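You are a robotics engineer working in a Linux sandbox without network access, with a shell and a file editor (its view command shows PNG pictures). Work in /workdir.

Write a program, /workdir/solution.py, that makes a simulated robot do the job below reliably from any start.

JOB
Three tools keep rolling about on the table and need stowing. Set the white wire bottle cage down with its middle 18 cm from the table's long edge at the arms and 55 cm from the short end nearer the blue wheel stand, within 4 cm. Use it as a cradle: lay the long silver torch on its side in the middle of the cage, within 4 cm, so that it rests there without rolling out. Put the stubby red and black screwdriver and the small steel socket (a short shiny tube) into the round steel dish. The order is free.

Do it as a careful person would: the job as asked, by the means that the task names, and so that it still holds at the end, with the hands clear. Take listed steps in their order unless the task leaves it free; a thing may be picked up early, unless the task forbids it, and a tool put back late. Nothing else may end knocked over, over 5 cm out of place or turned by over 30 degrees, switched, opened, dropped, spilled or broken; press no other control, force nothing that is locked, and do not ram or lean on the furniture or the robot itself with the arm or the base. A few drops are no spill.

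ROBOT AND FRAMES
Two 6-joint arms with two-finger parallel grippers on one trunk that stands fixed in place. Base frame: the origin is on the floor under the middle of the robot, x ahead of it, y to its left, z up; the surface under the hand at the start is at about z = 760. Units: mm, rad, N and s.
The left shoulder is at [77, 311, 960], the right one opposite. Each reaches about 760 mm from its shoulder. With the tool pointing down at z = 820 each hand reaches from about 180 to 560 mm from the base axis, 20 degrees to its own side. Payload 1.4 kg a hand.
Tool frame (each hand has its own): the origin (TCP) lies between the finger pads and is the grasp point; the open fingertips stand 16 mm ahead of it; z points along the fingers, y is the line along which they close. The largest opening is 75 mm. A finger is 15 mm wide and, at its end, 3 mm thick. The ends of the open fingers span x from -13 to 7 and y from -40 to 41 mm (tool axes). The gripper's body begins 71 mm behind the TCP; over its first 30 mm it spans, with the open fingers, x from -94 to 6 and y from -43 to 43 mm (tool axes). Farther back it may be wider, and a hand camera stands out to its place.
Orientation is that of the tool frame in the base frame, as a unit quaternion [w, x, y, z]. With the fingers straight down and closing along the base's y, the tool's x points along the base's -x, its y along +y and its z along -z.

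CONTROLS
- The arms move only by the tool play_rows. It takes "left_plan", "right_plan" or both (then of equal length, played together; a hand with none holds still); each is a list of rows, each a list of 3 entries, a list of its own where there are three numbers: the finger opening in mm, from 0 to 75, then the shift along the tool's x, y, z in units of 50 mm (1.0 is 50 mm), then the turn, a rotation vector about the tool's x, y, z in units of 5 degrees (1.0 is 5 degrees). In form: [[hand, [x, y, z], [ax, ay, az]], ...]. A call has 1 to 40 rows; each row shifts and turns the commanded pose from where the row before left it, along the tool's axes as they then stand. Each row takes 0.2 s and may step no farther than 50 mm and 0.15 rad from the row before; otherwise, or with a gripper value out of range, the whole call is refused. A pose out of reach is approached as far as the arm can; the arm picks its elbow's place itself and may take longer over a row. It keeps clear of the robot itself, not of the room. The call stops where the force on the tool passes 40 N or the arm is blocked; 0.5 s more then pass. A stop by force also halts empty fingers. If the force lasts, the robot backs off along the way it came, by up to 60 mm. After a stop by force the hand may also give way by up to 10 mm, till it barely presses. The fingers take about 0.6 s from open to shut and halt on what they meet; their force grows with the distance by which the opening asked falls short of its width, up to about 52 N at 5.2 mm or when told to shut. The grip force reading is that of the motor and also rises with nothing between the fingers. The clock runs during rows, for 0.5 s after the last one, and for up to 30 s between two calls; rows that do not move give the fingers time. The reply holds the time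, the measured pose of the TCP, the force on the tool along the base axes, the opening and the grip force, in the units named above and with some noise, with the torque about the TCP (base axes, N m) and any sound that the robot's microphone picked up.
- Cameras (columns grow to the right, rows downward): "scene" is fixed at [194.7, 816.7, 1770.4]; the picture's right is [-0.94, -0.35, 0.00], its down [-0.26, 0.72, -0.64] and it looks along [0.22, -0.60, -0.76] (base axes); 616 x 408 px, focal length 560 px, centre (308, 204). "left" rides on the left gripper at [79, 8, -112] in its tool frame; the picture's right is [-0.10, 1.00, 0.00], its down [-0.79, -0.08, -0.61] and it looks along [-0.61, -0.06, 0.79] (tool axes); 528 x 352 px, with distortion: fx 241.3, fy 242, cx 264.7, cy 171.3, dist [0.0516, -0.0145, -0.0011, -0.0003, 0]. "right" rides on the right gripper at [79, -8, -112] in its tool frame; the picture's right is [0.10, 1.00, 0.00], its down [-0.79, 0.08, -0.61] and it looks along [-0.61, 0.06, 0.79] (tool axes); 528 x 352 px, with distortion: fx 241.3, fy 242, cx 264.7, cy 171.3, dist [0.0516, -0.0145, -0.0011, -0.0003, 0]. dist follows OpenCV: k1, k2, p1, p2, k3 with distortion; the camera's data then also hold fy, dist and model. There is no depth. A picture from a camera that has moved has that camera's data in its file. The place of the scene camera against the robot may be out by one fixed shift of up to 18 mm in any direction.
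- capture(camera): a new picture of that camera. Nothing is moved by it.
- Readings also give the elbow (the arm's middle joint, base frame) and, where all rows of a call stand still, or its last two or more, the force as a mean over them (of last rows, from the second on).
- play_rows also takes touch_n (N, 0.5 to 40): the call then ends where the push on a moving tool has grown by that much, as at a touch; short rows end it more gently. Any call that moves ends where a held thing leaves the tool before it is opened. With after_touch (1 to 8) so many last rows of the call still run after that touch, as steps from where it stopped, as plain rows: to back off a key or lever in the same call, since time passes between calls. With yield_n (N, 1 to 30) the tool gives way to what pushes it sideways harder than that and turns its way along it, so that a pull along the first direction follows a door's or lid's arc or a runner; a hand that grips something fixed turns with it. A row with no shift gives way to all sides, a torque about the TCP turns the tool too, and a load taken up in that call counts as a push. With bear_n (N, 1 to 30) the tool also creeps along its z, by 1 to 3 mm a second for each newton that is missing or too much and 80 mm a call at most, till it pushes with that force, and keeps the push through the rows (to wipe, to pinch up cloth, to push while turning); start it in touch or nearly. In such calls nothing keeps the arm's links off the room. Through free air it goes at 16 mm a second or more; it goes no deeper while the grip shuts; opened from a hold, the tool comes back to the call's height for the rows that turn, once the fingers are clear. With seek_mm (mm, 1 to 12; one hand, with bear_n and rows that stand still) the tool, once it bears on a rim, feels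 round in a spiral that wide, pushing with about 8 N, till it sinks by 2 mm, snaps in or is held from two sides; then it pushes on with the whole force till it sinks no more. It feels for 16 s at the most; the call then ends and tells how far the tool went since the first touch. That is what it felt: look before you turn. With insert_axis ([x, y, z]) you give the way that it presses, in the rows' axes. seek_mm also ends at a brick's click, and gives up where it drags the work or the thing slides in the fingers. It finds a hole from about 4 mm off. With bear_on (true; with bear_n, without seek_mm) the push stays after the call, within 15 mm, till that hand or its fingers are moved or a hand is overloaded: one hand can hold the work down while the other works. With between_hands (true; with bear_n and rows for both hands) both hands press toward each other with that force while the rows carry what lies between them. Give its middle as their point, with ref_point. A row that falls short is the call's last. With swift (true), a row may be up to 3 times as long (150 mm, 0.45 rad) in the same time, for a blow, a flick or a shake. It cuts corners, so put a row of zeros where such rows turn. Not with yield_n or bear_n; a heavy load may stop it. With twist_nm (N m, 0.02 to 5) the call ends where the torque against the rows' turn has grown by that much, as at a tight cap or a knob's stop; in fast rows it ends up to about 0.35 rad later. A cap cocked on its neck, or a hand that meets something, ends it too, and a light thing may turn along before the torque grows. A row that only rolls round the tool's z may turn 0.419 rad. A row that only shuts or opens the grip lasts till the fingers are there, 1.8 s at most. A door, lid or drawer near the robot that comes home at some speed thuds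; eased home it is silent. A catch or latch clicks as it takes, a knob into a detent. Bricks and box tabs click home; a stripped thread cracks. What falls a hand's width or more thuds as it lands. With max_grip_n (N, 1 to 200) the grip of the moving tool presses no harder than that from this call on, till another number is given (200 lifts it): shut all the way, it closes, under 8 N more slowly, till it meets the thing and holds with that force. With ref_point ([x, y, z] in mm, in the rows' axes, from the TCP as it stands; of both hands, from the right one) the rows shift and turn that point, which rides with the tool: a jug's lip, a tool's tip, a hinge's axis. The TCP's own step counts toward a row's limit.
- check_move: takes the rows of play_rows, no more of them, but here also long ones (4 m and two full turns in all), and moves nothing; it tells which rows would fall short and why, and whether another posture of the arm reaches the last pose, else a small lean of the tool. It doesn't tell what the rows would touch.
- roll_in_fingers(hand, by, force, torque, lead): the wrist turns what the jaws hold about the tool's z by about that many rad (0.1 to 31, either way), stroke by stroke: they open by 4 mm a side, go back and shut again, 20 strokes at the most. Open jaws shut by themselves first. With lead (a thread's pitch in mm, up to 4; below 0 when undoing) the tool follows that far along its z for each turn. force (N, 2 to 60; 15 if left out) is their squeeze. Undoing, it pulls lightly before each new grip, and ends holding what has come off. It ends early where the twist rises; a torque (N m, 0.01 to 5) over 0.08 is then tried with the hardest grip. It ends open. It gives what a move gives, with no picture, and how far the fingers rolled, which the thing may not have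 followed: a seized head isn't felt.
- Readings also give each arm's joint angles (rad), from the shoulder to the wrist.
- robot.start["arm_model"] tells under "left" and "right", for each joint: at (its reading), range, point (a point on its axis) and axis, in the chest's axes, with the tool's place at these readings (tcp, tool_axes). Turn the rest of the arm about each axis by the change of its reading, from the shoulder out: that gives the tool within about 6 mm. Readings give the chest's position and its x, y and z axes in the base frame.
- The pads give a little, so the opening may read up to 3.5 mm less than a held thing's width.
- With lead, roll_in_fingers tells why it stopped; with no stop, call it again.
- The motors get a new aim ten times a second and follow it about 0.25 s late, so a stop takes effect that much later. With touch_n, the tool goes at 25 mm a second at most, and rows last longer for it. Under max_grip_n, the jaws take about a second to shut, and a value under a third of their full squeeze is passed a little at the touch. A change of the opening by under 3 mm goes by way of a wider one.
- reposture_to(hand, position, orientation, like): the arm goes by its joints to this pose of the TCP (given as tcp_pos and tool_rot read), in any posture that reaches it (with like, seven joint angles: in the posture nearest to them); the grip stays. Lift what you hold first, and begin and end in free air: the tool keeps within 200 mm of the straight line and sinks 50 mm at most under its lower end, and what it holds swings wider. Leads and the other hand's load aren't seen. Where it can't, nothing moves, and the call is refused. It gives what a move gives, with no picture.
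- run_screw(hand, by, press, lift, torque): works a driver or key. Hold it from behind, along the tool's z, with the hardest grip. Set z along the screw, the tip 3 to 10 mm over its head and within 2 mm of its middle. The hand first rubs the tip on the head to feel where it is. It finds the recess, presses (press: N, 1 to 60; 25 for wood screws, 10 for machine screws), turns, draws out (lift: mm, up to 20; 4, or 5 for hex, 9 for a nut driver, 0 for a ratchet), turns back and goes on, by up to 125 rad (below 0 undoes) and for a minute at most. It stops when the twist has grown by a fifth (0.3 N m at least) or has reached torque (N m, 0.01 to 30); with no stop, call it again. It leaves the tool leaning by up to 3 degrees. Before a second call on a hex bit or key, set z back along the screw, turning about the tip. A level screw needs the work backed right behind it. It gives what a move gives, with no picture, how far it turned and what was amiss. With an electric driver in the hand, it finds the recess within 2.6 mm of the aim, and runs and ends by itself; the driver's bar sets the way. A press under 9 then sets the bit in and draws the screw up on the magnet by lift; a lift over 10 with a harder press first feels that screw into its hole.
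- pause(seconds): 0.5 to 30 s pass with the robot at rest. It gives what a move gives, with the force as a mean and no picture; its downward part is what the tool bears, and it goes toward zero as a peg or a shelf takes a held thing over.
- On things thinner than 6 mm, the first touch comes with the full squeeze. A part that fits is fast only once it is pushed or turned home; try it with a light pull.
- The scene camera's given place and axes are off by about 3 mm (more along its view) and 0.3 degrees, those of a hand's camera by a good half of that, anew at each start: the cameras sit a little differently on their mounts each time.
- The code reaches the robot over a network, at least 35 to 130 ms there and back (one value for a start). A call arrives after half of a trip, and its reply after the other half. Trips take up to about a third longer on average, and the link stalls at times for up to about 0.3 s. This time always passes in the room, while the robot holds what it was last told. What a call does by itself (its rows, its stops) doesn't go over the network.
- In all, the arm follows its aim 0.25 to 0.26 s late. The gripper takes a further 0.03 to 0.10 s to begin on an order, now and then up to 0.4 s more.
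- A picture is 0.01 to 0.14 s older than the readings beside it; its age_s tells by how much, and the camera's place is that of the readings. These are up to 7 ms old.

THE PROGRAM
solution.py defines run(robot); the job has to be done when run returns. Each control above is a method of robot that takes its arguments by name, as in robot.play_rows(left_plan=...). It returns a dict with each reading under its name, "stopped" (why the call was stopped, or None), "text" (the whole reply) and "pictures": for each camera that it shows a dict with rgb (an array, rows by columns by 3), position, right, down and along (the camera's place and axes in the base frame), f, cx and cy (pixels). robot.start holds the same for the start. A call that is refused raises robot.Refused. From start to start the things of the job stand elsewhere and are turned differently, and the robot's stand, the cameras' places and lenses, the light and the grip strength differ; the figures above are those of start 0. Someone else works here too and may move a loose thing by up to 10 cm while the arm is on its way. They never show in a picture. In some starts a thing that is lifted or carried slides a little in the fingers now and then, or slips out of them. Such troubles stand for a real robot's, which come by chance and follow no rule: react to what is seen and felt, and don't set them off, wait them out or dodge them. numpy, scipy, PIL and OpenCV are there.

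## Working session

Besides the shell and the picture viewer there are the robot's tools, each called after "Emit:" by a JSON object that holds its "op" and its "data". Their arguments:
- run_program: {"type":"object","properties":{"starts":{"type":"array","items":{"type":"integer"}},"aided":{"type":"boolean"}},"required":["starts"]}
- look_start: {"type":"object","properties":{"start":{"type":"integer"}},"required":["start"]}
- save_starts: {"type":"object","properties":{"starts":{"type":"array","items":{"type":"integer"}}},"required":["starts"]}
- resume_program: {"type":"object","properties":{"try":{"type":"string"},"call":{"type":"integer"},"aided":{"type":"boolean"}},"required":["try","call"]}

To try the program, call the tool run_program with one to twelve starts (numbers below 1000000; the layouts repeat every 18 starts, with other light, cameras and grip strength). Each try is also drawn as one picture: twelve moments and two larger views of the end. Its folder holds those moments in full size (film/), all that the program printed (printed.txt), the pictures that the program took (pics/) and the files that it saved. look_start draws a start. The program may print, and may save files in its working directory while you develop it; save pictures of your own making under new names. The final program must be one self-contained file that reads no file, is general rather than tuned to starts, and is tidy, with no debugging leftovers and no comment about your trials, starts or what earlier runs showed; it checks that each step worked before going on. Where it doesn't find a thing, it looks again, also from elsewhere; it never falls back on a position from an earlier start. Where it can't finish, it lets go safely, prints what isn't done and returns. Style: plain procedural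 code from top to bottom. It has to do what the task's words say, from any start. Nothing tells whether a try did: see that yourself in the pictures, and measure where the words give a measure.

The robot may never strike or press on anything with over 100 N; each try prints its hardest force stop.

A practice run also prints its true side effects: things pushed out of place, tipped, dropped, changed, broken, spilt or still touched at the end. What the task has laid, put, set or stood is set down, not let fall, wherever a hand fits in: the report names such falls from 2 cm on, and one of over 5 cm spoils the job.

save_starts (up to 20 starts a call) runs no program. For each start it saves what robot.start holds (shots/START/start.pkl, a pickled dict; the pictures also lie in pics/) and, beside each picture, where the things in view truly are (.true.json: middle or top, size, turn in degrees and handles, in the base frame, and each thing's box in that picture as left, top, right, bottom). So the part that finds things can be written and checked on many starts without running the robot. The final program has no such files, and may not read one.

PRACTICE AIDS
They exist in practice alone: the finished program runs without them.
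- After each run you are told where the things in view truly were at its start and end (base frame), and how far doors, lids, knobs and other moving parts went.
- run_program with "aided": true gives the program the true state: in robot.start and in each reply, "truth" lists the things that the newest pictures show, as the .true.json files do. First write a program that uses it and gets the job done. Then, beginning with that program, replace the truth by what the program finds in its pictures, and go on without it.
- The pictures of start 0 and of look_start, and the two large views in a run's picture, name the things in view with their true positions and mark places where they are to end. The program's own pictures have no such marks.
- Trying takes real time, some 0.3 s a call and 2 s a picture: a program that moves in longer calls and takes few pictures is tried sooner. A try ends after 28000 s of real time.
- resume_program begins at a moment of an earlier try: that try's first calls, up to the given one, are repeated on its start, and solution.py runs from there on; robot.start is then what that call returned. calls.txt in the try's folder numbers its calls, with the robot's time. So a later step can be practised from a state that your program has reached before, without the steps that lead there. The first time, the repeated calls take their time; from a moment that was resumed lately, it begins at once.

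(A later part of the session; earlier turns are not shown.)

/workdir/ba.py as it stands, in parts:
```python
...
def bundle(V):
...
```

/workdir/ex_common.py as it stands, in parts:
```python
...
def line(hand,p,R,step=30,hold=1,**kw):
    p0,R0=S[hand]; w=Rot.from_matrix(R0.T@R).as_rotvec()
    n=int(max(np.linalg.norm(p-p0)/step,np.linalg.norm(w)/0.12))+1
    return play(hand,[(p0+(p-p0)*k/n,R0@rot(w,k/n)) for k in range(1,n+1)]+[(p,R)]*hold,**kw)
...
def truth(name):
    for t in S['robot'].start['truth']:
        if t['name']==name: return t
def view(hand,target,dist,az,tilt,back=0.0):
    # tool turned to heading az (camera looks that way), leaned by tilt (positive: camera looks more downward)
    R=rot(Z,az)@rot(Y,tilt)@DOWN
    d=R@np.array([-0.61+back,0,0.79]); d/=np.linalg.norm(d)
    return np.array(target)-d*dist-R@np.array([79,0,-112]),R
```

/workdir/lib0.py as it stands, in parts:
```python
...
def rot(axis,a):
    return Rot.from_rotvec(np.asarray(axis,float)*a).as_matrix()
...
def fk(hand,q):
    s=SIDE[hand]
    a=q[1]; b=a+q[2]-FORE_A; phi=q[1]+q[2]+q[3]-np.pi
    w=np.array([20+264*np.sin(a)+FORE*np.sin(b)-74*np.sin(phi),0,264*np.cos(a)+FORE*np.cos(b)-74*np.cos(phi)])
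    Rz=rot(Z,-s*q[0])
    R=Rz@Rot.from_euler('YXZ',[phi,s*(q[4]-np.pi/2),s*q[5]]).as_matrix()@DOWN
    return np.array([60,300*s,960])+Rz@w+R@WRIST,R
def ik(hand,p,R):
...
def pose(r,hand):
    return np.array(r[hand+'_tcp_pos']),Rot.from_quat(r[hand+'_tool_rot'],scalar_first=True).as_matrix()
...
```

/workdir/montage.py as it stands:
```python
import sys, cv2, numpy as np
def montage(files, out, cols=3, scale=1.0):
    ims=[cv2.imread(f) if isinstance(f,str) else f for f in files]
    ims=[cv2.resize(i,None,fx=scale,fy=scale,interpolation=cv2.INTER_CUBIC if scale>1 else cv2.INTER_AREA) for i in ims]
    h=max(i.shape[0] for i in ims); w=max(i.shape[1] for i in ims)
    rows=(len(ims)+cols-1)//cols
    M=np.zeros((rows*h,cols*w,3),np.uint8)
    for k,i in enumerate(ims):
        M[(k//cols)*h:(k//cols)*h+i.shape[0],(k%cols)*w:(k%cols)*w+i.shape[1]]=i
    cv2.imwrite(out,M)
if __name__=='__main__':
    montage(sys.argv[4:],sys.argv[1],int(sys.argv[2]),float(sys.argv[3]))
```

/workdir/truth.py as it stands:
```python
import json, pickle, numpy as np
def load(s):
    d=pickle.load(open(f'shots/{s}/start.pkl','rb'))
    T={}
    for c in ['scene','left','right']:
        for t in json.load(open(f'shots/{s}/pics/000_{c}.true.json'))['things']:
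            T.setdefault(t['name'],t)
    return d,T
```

View /workdir/v/m0.png

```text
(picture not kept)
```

View /workdir/v/m1.png

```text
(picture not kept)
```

```bash
cd /workdir
cat > fitoff.py <<'E'
exec(open('/workdir/cam0.py').read())
for run,drop in [('004_start15',[]),('005_start0',[14,25,26,27,28])]:
    V=[c for i,c in enumerate(pickle.load(open(f'runs/{run}/views.pkl','rb'))) if i not in drop]
    h=V[0]['hand']
    def res(x,show=False):
        o=[]; G=rot(Z,x[8]/1000); ctr=np.array([400,0,760.])
        for c in V:
            p0,R0=fk(h,c['q']); p,R=fk(h,c['q']+x[:6]/1000)
            D=R@R0.T@c['Rt']; Rm=D@rot(x[10:13],1e-3)@c['Rt'].T@c['R0']; pm=c['tcp']+p-p0+D@(c['Rt'].T@(c['p0']-c['tcp'])+x[13:16])
            pt=G@(c['p']-ctr)*(1+x[9]/1000)+ctr+[x[6],x[7],0]; Rt=G@c['R']
            o.append(np.r_[pt-pm,Rot.from_matrix(Rt@Rm.T).as_rotvec()*300])
        if show: print(np.array(o).std(0)/[1,1,1,5.24,5.24,5.24]); return
        return np.r_[np.ravel(o),x[:6]/[8,8,15,30,30,70],x[10:13]/3,x[13:]/1.5]
    x=least_squares(res,np.zeros(16)).x; print(run,'dq deg',np.degrees(x[:6]/1000),'gauge',x[6:10],'mount',x[10:]); res(x,True)
E
python3 fitoff.py
```

```text
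004_start15 dq deg [ 0.006  0.122 -0.077  1.201 -1.261  1.304] gauge [15.764 -4.716 46.211  6.242] mount [-0.511 -1.146 -0.917  0.543  1.82  -1.513]
[0.447 0.95  0.4   0.27  0.205 0.157]
005_start0 dq deg [0.002 0.067 0.203 1.449 1.023 5.852] gauge [-5.736 -3.068  6.436  8.853] mount [-0.556 -0.533  0.857  1.24  -1.395 -1.115]
[0.556 0.699 0.534 0.144 0.157 0.15 ]
```

```bash
cd /workdir; mkdir -p src; cat > src/a_head.py <<'E'
"""Stow three tools: the torch in the bottle cage, the screwdriver and the socket in the dish.

Lengths are in mm and angles in rad, in the robot's base frame unless said otherwise.
A pose is a pair (position, rotation matrix).
"""
import cv2
import numpy as np
from scipy.interpolate import CubicSpline
from scipy.ndimage import map_coordinates
from scipy.optimize import minimize
from scipy.spatial import cKDTree
from scipy.spatial.transform import Rotation

X, Y, Z = np.eye(3)
TABLE_Z = 760.0
GOAL_FROM_END, GOAL_FROM_EDGE = 550.0, 180.0

STATE = {}


# ---------------------------------------------------------------- kinematics

SIDE = {"left": 1.0, "right": -1.0}
DOWN = np.diag([-1.0, 1.0, -1.0])
UPPER_ARM, FOREARM, FOREARM_BEND, WRIST_LINK = 264.0, np.hypot(245, 60), np.arctan2(60, 245), 74.0
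WRIST_TO_TCP = np.array([44.0, 0.0, 166.3])
JOINT_LOW = np.array([-2.583, -1.535, 0.035, -1.535, 0.035, -2.059])
JOINT_HIGH = np.array([3.019, 2.059, 3.054, 1.535, 3.106, 2.059])


def turn(axis, angle):
    return cv2.Rodrigues(np.asarray(axis, float) * angle)[0]


def rotvec(rot):
    return Rotation.from_matrix(rot).as_rotvec()


def unit(v):
    return v / np.linalg.norm(v)


def heading(v):
    return np.arctan2(v[1], v[0])


def compose(a, b):
    return a[0] + a[1] @ b[0], a[1] @ b[1]


def inverse(a):
    return -a[1].T @ a[0], a[1].T


def carry(pose, points):
    return points @ pose[1].T + pose[0]


def shifted(pose, shift):
    return pose[0] + shift, pose[1]


def lying(x, y, yaw):
    return np.array([x, y, TABLE_Z]), turn(Z, yaw)


def arm_root(hand):
    return np.array([60.0, 300.0 * SIDE[hand], 960.0])


def arm_points(hand, q):
    """Shoulder, elbow, end of the forearm and wrist centre."""
    fore, pitch = q[1] + q[2] - FOREARM_BEND, q[1] + q[2] + q[3] - np.pi
    links = np.array([[20.0, 0, 0],
                      [UPPER_ARM * np.sin(q[1]), 0, UPPER_ARM * np.cos(q[1])],
                      [FOREARM * np.sin(fore), 0, FOREARM * np.cos(fore)],
                      [-WRIST_LINK * np.sin(pitch), 0, -WRIST_LINK * np.cos(pitch)]])
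    return carry((arm_root(hand), turn(Z, -SIDE[hand] * q[0])), np.cumsum(links, axis=0))


def forward(hand, q):
    s = SIDE[hand]
    rot = (turn(Z, -s * q[0]) @ turn(Y, q[1] + q[2] + q[3] - np.pi)
           @ turn(X, s * (q[4] - np.pi / 2)) @ turn(Z, s * q[5]) @ DOWN)
    return arm_points(hand, q)[-1] + rot @ WRIST_TO_TCP, rot


def solve_joints(hand, pose):
    """Joint angles for a tool pose, whatever their limits; None beyond the arm's length."""
    s = SIDE[hand]
    wrist = pose[0] - pose[1] @ WRIST_TO_TCP - arm_root(hand)
    yaw = heading(wrist)
    m = turn(Z, -yaw) @ pose[1] @ DOWN
    pitch = np.arctan2(m[0, 2], m[2, 2])
    out = np.hypot(wrist[0], wrist[1]) - 20 + WRIST_LINK * np.sin(pitch)
    up = wrist[2] + WRIST_LINK * np.cos(pitch)
    cosine = (out ** 2 + up ** 2 - UPPER_ARM ** 2 - FOREARM ** 2) / (2 * UPPER_ARM * FOREARM)
    if abs(cosine) > 1:
        return None
    bend = np.arccos(cosine)
    shoulder = np.arctan2(out, up) - np.arctan2(FOREARM * np.sin(bend), UPPER_ARM + FOREARM * cosine)
    elbow = bend + FOREARM_BEND
    return np.array([-s * yaw, shoulder, elbow, pitch + np.pi - shoulder - elbow,
                     np.pi / 2 - s * np.arcsin(np.clip(m[1, 2], -1, 1)), s * np.arctan2(m[1, 0], m[1, 1])])

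E
cat > src/b_cam.py <<'E'

# ---------------------------------------------------------------- pictures

def lens(picture):
    matrix = np.array([[picture["f"], 0, picture["cx"]],
                       [0, picture.get("fy", picture["f"]), picture["cy"]], [0, 0, 1.0]])
    return matrix, np.array(picture.get("dist", np.zeros(5)), float)


def project(view, points):
    """Pixels of points; those behind or far beside the camera land outside the picture."""
    local = (points - view["pose"][0]) @ view["pose"][1]
    depth = np.maximum(local[..., 2], 1e-3)
    x, y = np.clip(local[..., 0] / depth, -1.6, 1.6), np.clip(local[..., 1] / depth, -1.6, 1.6)
    k1, k2, p1, p2, k3 = view["dist"]
    r2 = x * x + y * y
    gain = 1 + r2 * (k1 + r2 * (k2 + r2 * k3))
    u = x * gain + 2 * p1 * x * y + p2 * (r2 + 2 * x * x)
    v = y * gain + 2 * p2 * x * y + p1 * (r2 + 2 * y * y)
    m = view["matrix"]
    return np.stack([m[0, 0] * u + m[0, 2], m[1, 1] * v + m[1, 2]], -1)


def rays(view, pixels):
    flat = cv2.undistortPoints(np.asarray(pixels, float).reshape(-1, 1, 2), view["matrix"], view["dist"])
    return np.c_[flat.reshape(-1, 2), np.ones(len(flat))]


def on_table(pose, local_rays):
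    """Where rays from a camera at this pose meet the plane of the table top."""
    d = local_rays @ pose[1].T
    return pose[0][:2] + d[:, :2] * ((TABLE_Z - pose[0][2]) / np.minimum(d[:, 2], -1e-3))[:, None]


def level_grid(corner, size, step, z=TABLE_Z):
    xs, ys = corner[0] + step * np.arange(size[0]), corner[1] + step * np.arange(size[1])
    return np.stack(np.broadcast_arrays(xs[None, :], ys[:, None], z), -1)


def sample(image, pixels, mode=cv2.INTER_LINEAR):
    pixels = pixels.astype(np.float32)
    return cv2.remap(image, pixels[..., 0], pixels[..., 1], mode)


def blur(image, sigma):
    return cv2.GaussianBlur(image, (0, 0), sigma)


def disc(radius):
    return cv2.getStructuringElement(cv2.MORPH_ELLIPSE, (2 * radius + 1, 2 * radius + 1))

E
cat > src/c_table.py <<'E'

# ---------------------------------------------------------------- the table

def bright_edges(view):
    """Points on the table's plane where something darker borders on the light top, and their normals."""
    grid = level_grid((-500, -1100), (540, 640), 4.0)
    pixels = project(view, grid)
    seen = cv2.erode(sample(np.ones(view["grey"].shape, np.float32), pixels), disc(4)) > 0.99
    light = blur(sample(np.log(view["grey"] + 10), pixels), 1.0)
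    gx, gy = cv2.Sobel(light, -1, 1, 0), cv2.Sobel(light, -1, 0, 1)
    edge = cv2.Canny((gx * 1000).astype(np.int16), (gy * 1000).astype(np.int16), 120, 240, L2gradient=True)
    top = np.log(np.percentile(view["grey"], 85) + 10)
    keep = (edge > 0) & seen & (cv2.dilate(light, disc(3)) > top - 0.3)
    normals = np.c_[gx[keep], gy[keep]]
    return grid[keep][:, :2], normals / np.linalg.norm(normals, axis=1, keepdims=True)


def best_line(points, normals, normal, low, high):
    """Offset and members of the best filled line with this normal."""
    offset = points @ normal
    facing = normals @ normal > 0.97
    count, bins = np.histogram(offset[facing], np.arange(low, high, 2.0))
    best = bins[np.convolve(count, [1, 2, 2, 1], "same").argmax()]
    return facing & (np.abs(offset - best) < 4.5)


def find_corners(view):
    """Corners of the long edge at the arms, each as (point, along the edge, into the table)."""
    points, normals = bright_edges(view)
    tried = [np.array([np.cos(a), np.sin(a)]) for a in np.radians(np.arange(-100, 100, 0.5))]
    front = max((best_line(points, normals, n, 80, 700) for n in tried), key=np.sum)
    if front.sum() < 50:
        return []
    middle = points[front].mean(0)
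    inward = np.linalg.svd(points[front] - middle, full_matrices=False)[2][1]
    inward = inward * np.sign(inward @ middle)
    depth = (points - middle) @ inward
    corners = []
    for along in (np.array([inward[1], -inward[0]]), np.array([-inward[1], inward[0]])):
        last = np.percentile(points[front] @ along, 3)
        near = (depth > 0) & (depth < 450)
        end = best_line(points[near], normals[near], along, last - 500, last + 20)
        if end.sum() >= 15 and depth[near][end].min() < 60:
            corner = middle + along * np.median((points[near][end] - middle) @ along)
            corners.append((corner, along, inward))
    return corners

E
cat > t_table.py <<'E'
for f in ['a_head','b_cam','c_table']: exec(open(f'src/{f}.py').read())
from truth import *
import time
np.set_printoptions(precision=1,suppress=True,linewidth=160)
E=[]
for s in range(78):
    d,T=load(s); c=d['pictures']['scene']
    v=dict(pose=(c['position'],np.array([c['right'],c['down'],c['along']]).T),grey=c['rgb'].astype(np.float32).mean(2)); v['matrix'],v['dist']=lens(c)
    t0=time.time(); C=find_corners(v)
    t=T['table front strip']; a=np.radians(t['yaw']); u=np.array([np.cos(a),np.sin(a)]); n=np.array([-u[1],u[0]]); g=np.array(t['top'][:2])-10*u+55*n
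    o=[(k+al*550+inw*180-g,np.degrees(heading(al)-a)) for k,al,inw in C]
    if len(C)==1: E.append(np.r_[o[0][0],o[0][0]@u,o[0][0]@n,o[0][1]])
    if len(C)!=1 or np.linalg.norm(o[0][0])>15 or abs(o[0][1])>1: print(s,o)
E=np.array(E); print(E.mean(0),E.std(0),time.time()-t0)
E
python3 t_table.py
```

```text
1 [(array([-20.2,   8.8]), np.float64(-0.33946436207953246)), (array([-581.4, -545.8]), np.float64(179.66053563792047))]
4 [(array([-3.5, 23.9]), np.float64(0.11131633169705124))]
7 [(array([-12.3,   9.2]), np.float64(0.08996345217976516))]
8 [(array([-2. , 23.3]), np.float64(0.11015328852397994))]
9 [(array([-5.4, 28.4]), np.float64(0.0007528199425914049))]
20 [(array([-20.4,  -0.1]), np.float64(-0.14248457914022167))]
30 [(array([-15.5,  16.1]), np.float64(0.04814312771178415))]
37 [(array([ 0.6, 17.7]), np.float64(0.0785505181213771))]
43 [(array([ -5.1, -10.8]), np.float64(0.11784686730364903)), (array([-526.1, -533.9]), np.float64(180.11784686730365))]
44 [(array([10.1, 13.3]), np.float64(0.23087110870590855))]
46 [(array([-15.6,   4.6]), np.float64(-0.003983344540963445))]
48 [(array([-6.2, 12. ]), np.float64(-0.00950641122735475)), (array([  -6.3, -144. ]), np.float64(179.99049358877264))]
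49 [(array([ 0.9, 17.7]), np.float64(0.34298252561227255))]
52 [(array([-21.4,   3.3]), np.float64(-0.03184443784799365))]
53 [(array([-26.9,  18. ]), np.float64(0.08287588269626381)), (array([ -26.7, -181.8]), np.float64(180.08287588269627))]
54 [(array([ 12.1, -14. ]), np.float64(0.031036118246049207))]
55 [(array([-13.1,  11.1]), np.float64(0.0032077480358351364))]
56 [(array([-23.5,  20. ]), np.float64(-0.008404726799630323))]
59 [(array([-15.7,  15.8]), np.float64(0.011728308023019135))]
60 [(array([-19.5,  12.4]), np.float64(0.30405915624226854))]
61 [(array([13.7, -8.1]), np.float64(0.37524108995599786))]
64 [(array([-16.4,   1.6]), np.float64(-0.19938100332310257))]
67 [(array([-15.5,   7.1]), np.float64(-0.12017942507631203))]
71 [(array([-7.1,  9.6]), np.float64(-0.225033029461022)), (array([  -7.8, -158.2]), np.float64(179.774966970539))]
72 [(array([21.8,  3.8]), np.float64(-0.29972821440727226))]
74 [(array([-11.2,  11.5]), np.float64(-0.32361785331580645))]
[-4.   5.5 -3.1 -6.3  0.1] [8.6 7.7 7.2 8.8 0.2] 0.0649566650390625
```

```bash
cd /workdir; cat > t.py <<'E'
for f in ['a_head','b_cam','c_table']: exec(open(f'src/{f}.py').read())
from truth import *
from montage import montage
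ims=[]
for s in [73,54,41,72]:
    d,T=load(s); c=d['pictures']['scene']
    v=dict(pose=(c['position'],np.array([c['right'],c['down'],c['along']]).T)); v['matrix'],v['dist']=lens(c)
    t=T['table front strip']; a=np.radians(t['yaw']); u=np.array([np.cos(a),np.sin(a),0]); n=np.array([-u[1],u[0],0]); k=np.array(t['top'])-560*u-125*n
    g=k+np.arange(-100,2600,3)[None,:,None]*u+np.arange(1200,-200,-3)[:,None,None]*n
    im=sample(c['rgb'],project(v,g))[:,:,::-1].copy()
    for x in range(0,2600,200): cv2.putText(im,str(x),((x+100)//3,440),0,0.4,(0,0,255)); cv2.line(im,((x+100)//3,400),((x+100)//3,425),(0,0,255))
    for y in range(0,1200,200): cv2.putText(im,str(y),(0,(1200-y)//3),0,0.4,(0,0,255))
    ims.append(im)
montage(ims,'v/m0.png',2)
E
python3 t.py
```

```text
(no output)
```

View /workdir/v/m0.png

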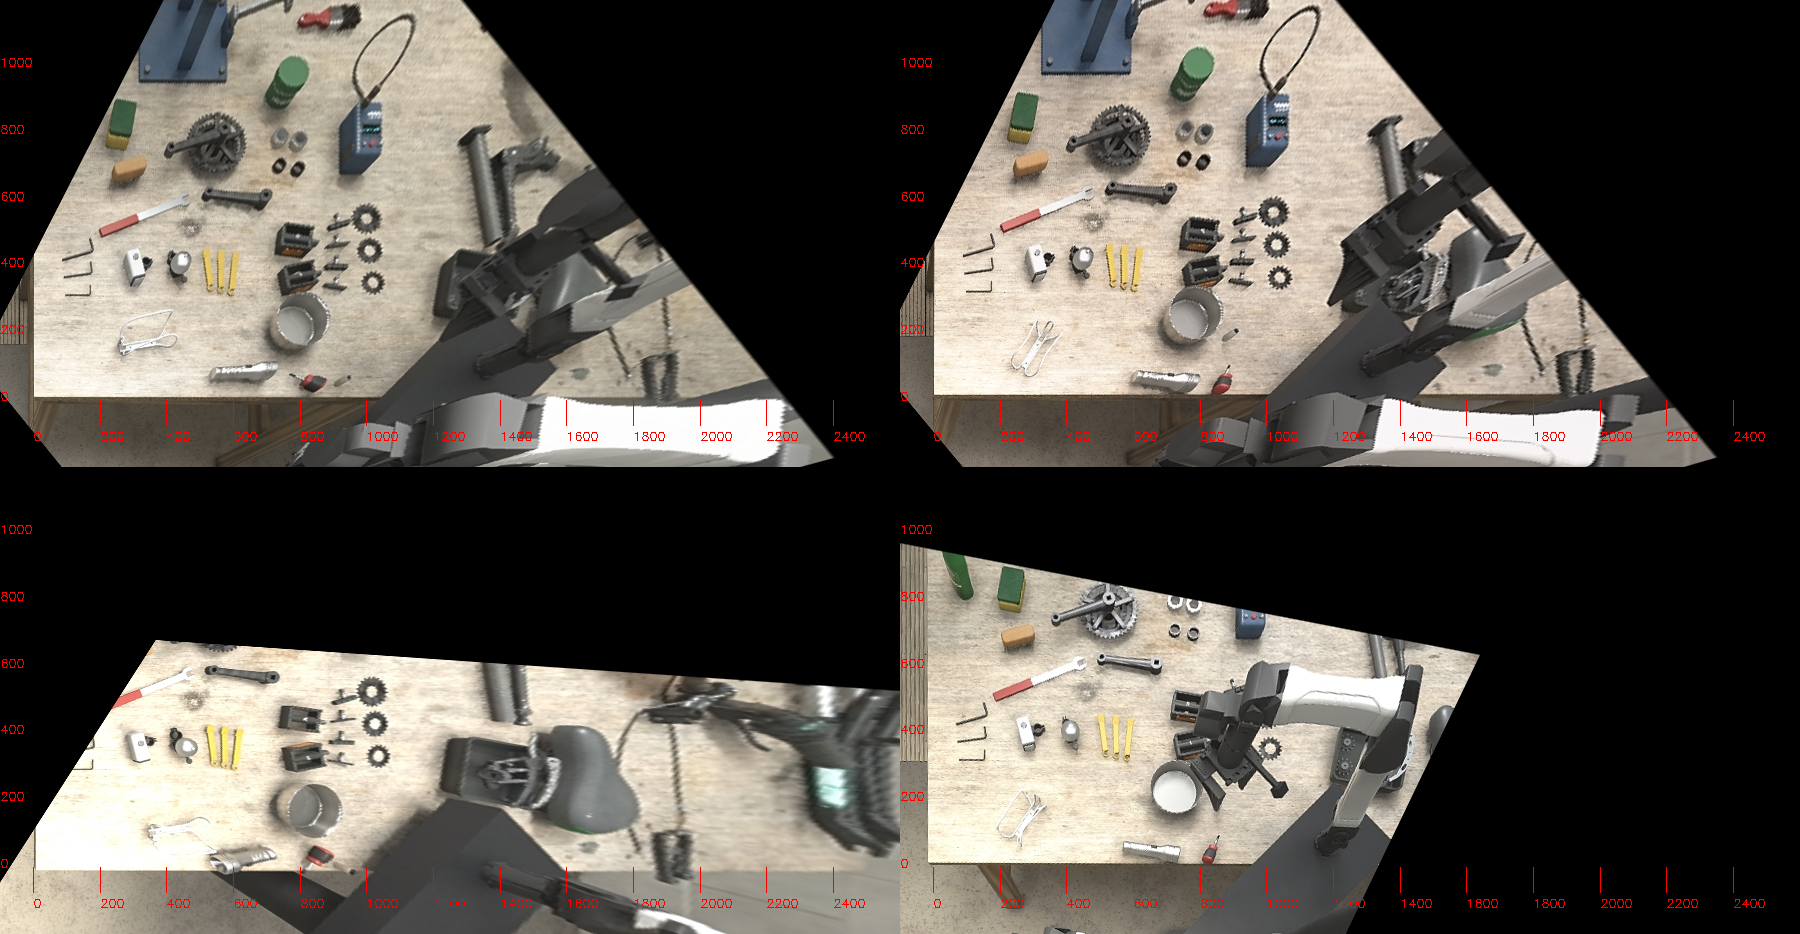

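```bash
cd /workdir; cat > t.py <<'E'
for f in ['a_head','b_cam','c_table']: exec(open(f'src/{f}.py').read())
from truth import *
from montage import montage
import time
hm=np.full((352,528),1,np.float32); cv2.fillPoly(hm,[np.array([[200,125],[70,255],[110,352],[430,352],[470,250],[328,120],[315,240],[212,240]])],0)
def mk(c,hand):
    v=dict(pose=(c['position'],np.array([c['right'],c['down'],c['along']]).T),grey=c['rgb'].astype(np.float32).mean(2),rgb=c['rgb']); v['matrix'],v['dist']=lens(c)
    v['free']=hm if hand else np.ones(v['grey'].shape,np.float32); return v
def tex(v,corner,size,step,tab,s1,s2):
    g=level_grid(corner,size,step); px=project(v,g)
    L=sample(np.log(v['grey']+10),px,cv2.INTER_CUBIC); top=np.log(np.percentile(v['grey'],90)+10)
    rel=g[...,:2]-tab[0]
    m=(sample(v['free'],px)>.99)&(L>top-0.65)&(rel@tab[1]>-10)&(rel@tab[2]>-10)
    m=cv2.erode(m.astype(np.float32),disc(4))
    b=blur(L*m,s1/step)/(blur(m,s1/step)+1e-3)-blur(L*m,s2/step)/(blur(m,s2/step)+1e-3)
    b=b*m; b=b/np.sqrt(blur(b*b,12/step)/(blur(m,12/step)+1e-3)+0.004**2)
    return b.astype(np.float32),m
res=[];ims=[]
for s in range(0,78,2):
    d,T=load(s); S=mk(d['pictures']['scene'],0); H=mk(d['pictures']['right'],1); tab=find_corners(S)[0]
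    ctr=on_table(H['pose'],rays(H,[[264,130]]))[0]; corner=ctr-450; step=1.5; size=(600,600)
    a,ma=tex(H,corner,size,step,tab,2.0,8); b,mb=tex(S,corner,size,step,tab,1.0,8)
    if s in(0,2,4,34): ims+= [cv2.cvtColor(np.clip(x*50+128,0,255).astype(np.uint8),cv2.COLOR_GRAY2BGR) for x in (a,b)]
    t0=time.time(); F=[]
    for x,m in((a,ma),(b,mb)):
        u8=np.clip(x*45+128,0,255).astype(np.uint8); sf=cv2.SIFT_create(3000,contrastThreshold=0.02,edgeThreshold=20)
        kp={(round(k.pt[0]),round(k.pt[1]),round(k.size)):k for k in sf.detect(u8,m.astype(np.uint8))}; kp=list(kp.values())
        for k in kp: k.angle=0
        kp,de=sf.compute(u8,kp); F.append((np.array([k.pt for k in kp]),de))
    mask=(np.linalg.norm(F[0][0][:,None]-F[1][0][None],axis=2)<45).astype(np.uint8)
    g=np.array([(m[0].queryIdx,m[0].trainIdx) for m in cv2.BFMatcher().knnMatch(F[0][1],F[1][1],2,mask) if len(m)==2 and m[0].distance<0.85*m[1].distance])
    n1=int(cv2.findHomography(F[0][0][g[:,0]],F[1][0][g[:,1]],cv2.RANSAC,1.5)[1].sum()) if len(g)>4 else 0
    t1=time.time(); P=[]; h=16; r=40
    bp=np.pad(b,r+h)
    for y in range(h,600-h,12):
        for x in range(h,600-h,12):
            if ma[y-h:y+h+1,x-h:x+h+1].mean()<0.7: continue
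            c=cv2.matchTemplate(bp[y:y+2*(h+r)+1,x:x+2*(h+r)+1],a[y-h:y+h+1,x-h:x+h+1],cv2.TM_CCORR)/(a[y-h:y+h+1,x-h:x+h+1]**2).sum()
            _,mx,_,loc=cv2.minMaxLoc(c)
            if mx>0.4: P.append((x,y,x+loc[0]-r,y+loc[1]-r))
    P=np.array(P,float); n2=int(cv2.findHomography(P[:,:2],P[:,2:],cv2.RANSAC,1.5)[1].sum()) if len(P)>4 else 0
    res.append((s,n1,len(g),n2,len(P)))
print(res,t1-t0,time.time()-t1); montage(ims,'v/m0.png',4,0.8)
E
python3 t.py
```

```text
[(0, 142, 219, 193, 278), (2, 387, 484, 395, 433), (4, 146, 200, 190, 255), (6, 615, 697, 399, 426), (8, 348, 443, 215, 293), (10, 171, 265, 194, 222), (12, 233, 278, 162, 167), (14, 311, 392, 192, 259), (16, 259, 330, 189, 240), (18, 390, 453, 257, 309), (20, 321, 390, 404, 421), (22, 151, 223, 236, 320), (24, 102, 136, 122, 125), (26, 364, 445, 273, 340), (28, 184, 267, 207, 242), (30, 185, 225, 155, 160), (32, 219, 325, 243, 284), (34, 123, 186, 218, 268), (36, 206, 255, 211, 232), (38, 250, 332, 159, 175), (40, 133, 210, 184, 252), (42, 120, 197, 134, 137), (44, 291, 369, 323, 387), (46, 216, 283, 218, 270), (48, 168, 213, 154, 157), (50, 195, 267, 250, 331), (52, 76, 135, 197, 293), (54, 90, 193, 126, 220), (56, 325, 370, 147, 153), (58, 253, 358, 234, 281), (60, 420, 503, 396, 420), (62, 260, 323, 331, 376), (64, 140, 234, 258, 336), (66, 278, 368, 400, 433), (68, 197, 257, 251, 323), (70, 94, 154, 273, 334), (72, 114, 204, 141, 195), (74, 157, 222, 150, 159), (76, 117, 196, 241, 302)] 0.6439154148101807 0.06100034713745117
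```

View /workdir/v/m0.png

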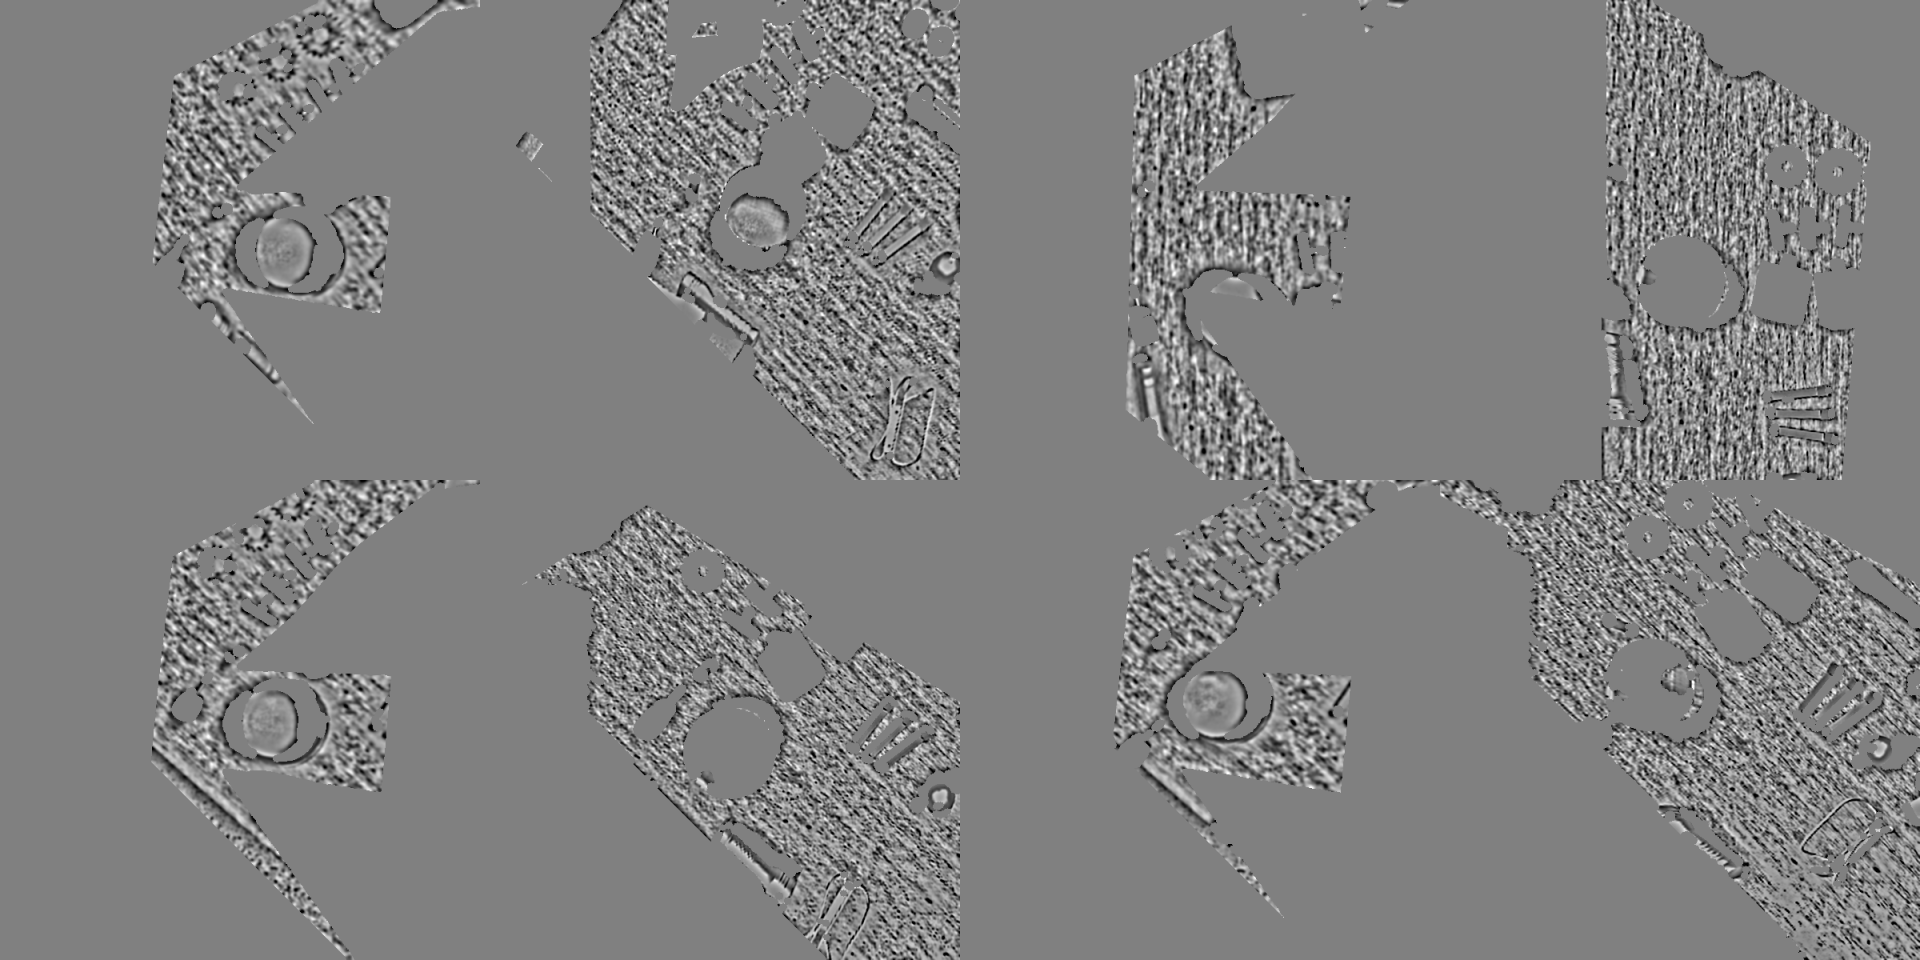

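```bash
cd /workdir; cat > t.py <<'E'
for f in ['a_head','b_cam','c_table']: exec(open(f'src/{f}.py').read())
from truth import *
from montage import montage
import pickle
np.set_printoptions(precision=1,suppress=True,linewidth=160)
def mk(c):
    v=dict(pose=(np.array(c['position']),np.array([c['right'],c['down'],c['along']]).T),rgb=c['rgb']); v['matrix'],v['dist']=lens(c); return v
def tri(obs):
    A=0;b=0
    for s,uv in obs:
        v=mk(load(s)[0]['pictures']['scene']); d=unit(rays(v,[uv])[0]@v['pose'][1].T); M=np.eye(3)-np.outer(d,d); A=A+M; b=b+M@v['pose'][0]
    return np.linalg.solve(A,b)
print('top front right',tri([(2,(24,169)),(4,(41,272)),(9,(108,245)),(12,(97,91)),(13,(141,119)),(1,(90,118))]))
print('bottom front right',tri([(2,(31,191)),(4,(42,297)),(9,(109,270)),(12,(101,108)),(13,(144,133)),(1,(92,134))]))
print('top front left',tri([(2,(362,184)),(9,(321,103)),(12,(362,198)),(13,(434,127)),(1,(403,95))]))
L=pickle.load(open('runs/005_start0/log.pkl','rb')); V=pickle.load(open('runs/005_start0/views.pkl','rb'))
z=np.array([16,0,-12,-25,-38,-50,-70.]); back=np.array([-8,-20,-31,-44,-62,-94,-94.])
P=[[7,15,k] for k in z]+[[b,15,k] for b,k in zip(back,z)]+[[x,y,k] for x in(6,-94) for y in(43,-43) for k in(-71,-101)]+[[79,-8,-112],[-44,0,-166],[-44,0,-240],[-11,0,-166],[-77,0,-166]]
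ims=[]
for i in [26,28]:
    st=[r for t,r in L if t.startswith('snap left')][i-25]['state']; q=np.delete(st['right_joint angles'],2)+np.radians([0,.07,.2,1.45,1.0,5.85])
    v=mk([r for t,r in L if t.startswith('snap left')][i-25]['pictures']['left'])
    px=project(v,carry(forward('right',q),np.array(P))); 
    tip={26:(190+222/3,60+92/3),28:(190+197/3,60+37/3)}[i]; px+=np.array(tip)-px[0]
    im=cv2.resize((255*(v['rgb'][40:260,170:390,::-1]/255.)**.55).astype(np.uint8),None,fx=4,fy=4,interpolation=cv2.INTER_CUBIC)
    for u in (px-[170,40])*4: cv2.circle(im,tuple(u.astype(int)),3,(0,0,255),-1)
    ims.append(im)
montage(ims,'v/m0.png',2)
exec(open('lib0.py').read())
for run,h in[('004_start15','left'),('005_start0','right')]:
    V=pickle.load(open(f'runs/{run}/views.pkl','rb'))[:21]; Q=np.array([ik(h,*c['cmd']) for c in V]); M=np.array([c['q'] for c in V]); sg=np.sign(np.diff(Q,axis=0)); e=(M-Q)[1:]*1000
    print('lag',-(e*sg).mean(0),(e*sg).std(0),e.mean(0))
E
python3 t.py
```

```text
top front right [ 182.  -419.3  879.6]
bottom front right [ 175.1 -430.4  817.3]
top front left [158.5 426.6 875.1]
lag [ 4.172 10.769  5.711  2.804  2.872  4.875] [2.321 5.383 5.303 4.072 3.795 3.563] [ 0.869  5.926 -3.25   2.091  1.304 -2.449]
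lag [2.793 9.666 6.291 4.156 3.271 4.529] [1.497 4.634 3.822 3.898 3.255 2.574] [-0.518  0.485  0.436 -0.361 -1.018 -1.827]
```

View /workdir/v/m0.png

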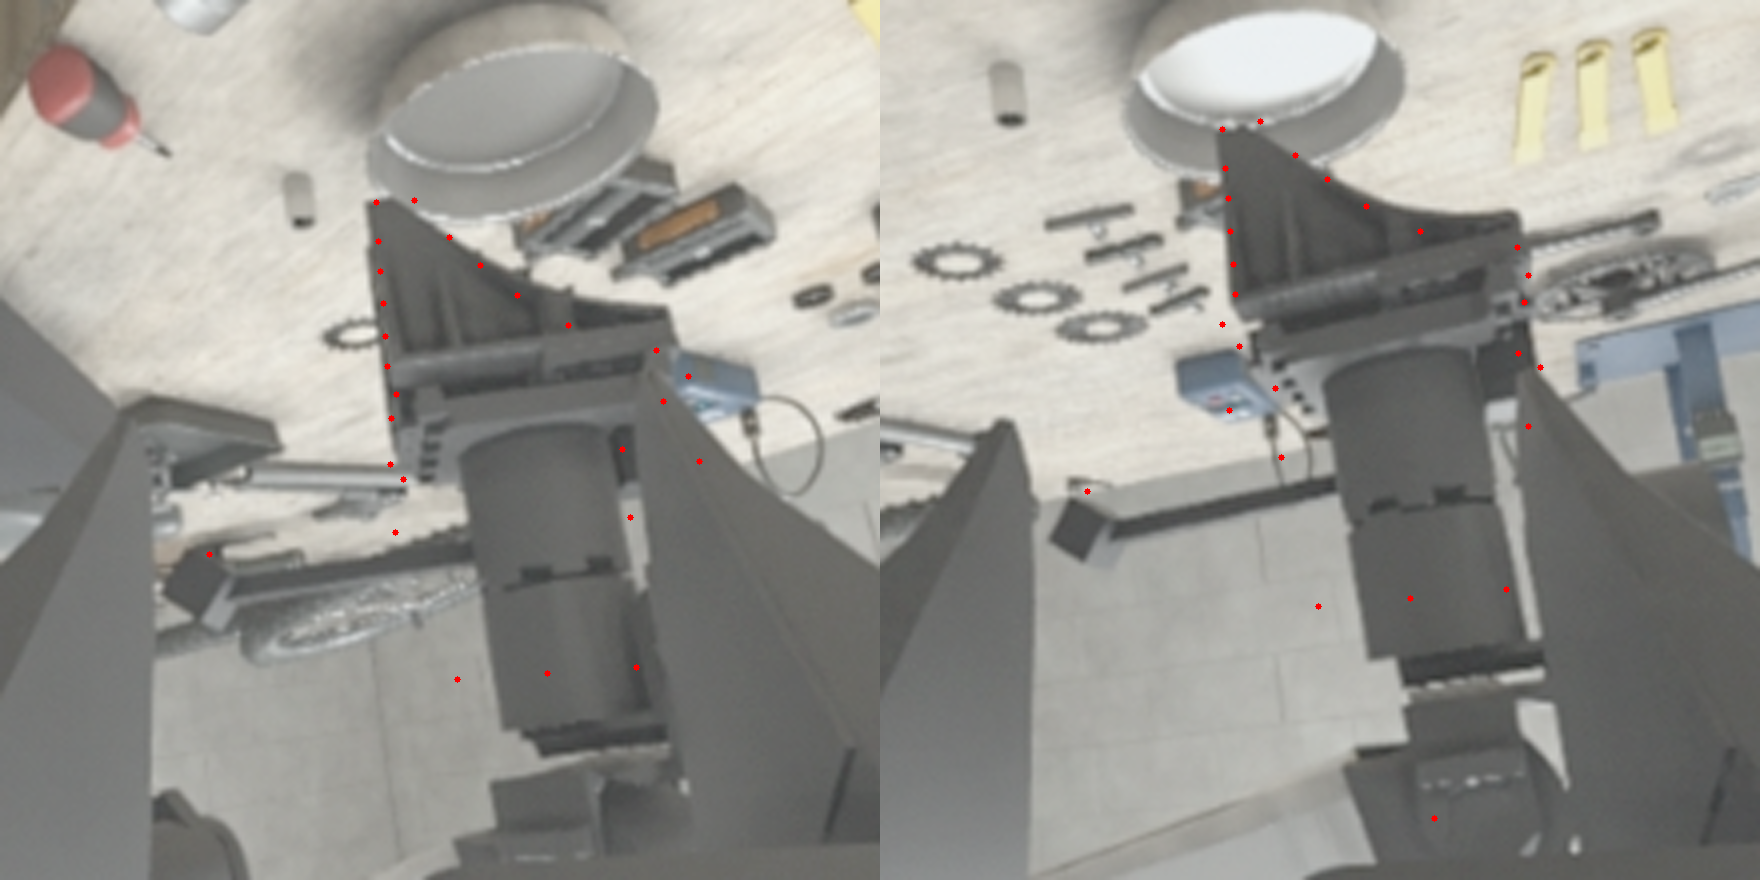

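```bash
cd /workdir; cat > t.py <<'E'
for f in ['a_head','b_cam','c_table']: exec(open(f'src/{f}.py').read())
from truth import *
from montage import montage
def mk(c):
    v=dict(pose=(np.array(c['position']),np.array([c['right'],c['down'],c['along']]).T),rgb=c['rgb']); v['matrix'],v['dist']=lens(c); return v
ims=[]
for s in [9,44,62,29,2,12]:
    v=mk(load(s)[0]['pictures']['scene']); im=cv2.resize((255*(v['rgb'][:,:,::-1]/255.)**.6).astype(np.uint8),None,fx=1.05,fy=1.05)
    C=np.array([[x,y,z] for x in(-50,170) for y in(-425,425) for z in(820,880)],float); px=project(v,C)*1.05
    for i in range(8):
        for j in range(i):
            if (C[i]!=C[j]).sum()==1: cv2.line(im,tuple(px[i].astype(int)),tuple(px[j].astype(int)),(0,0,255),1)
    px=project(v,np.array([[0,0,880],[0,0,1300.]]))*1.05; cv2.line(im,tuple(px[0].astype(int)),tuple(px[1].astype(int)),(0,255,0),1)
    ims.append(im)
montage(ims,'v/m0.png',3)
E
python3 t.py
```

```text
(no output)
```

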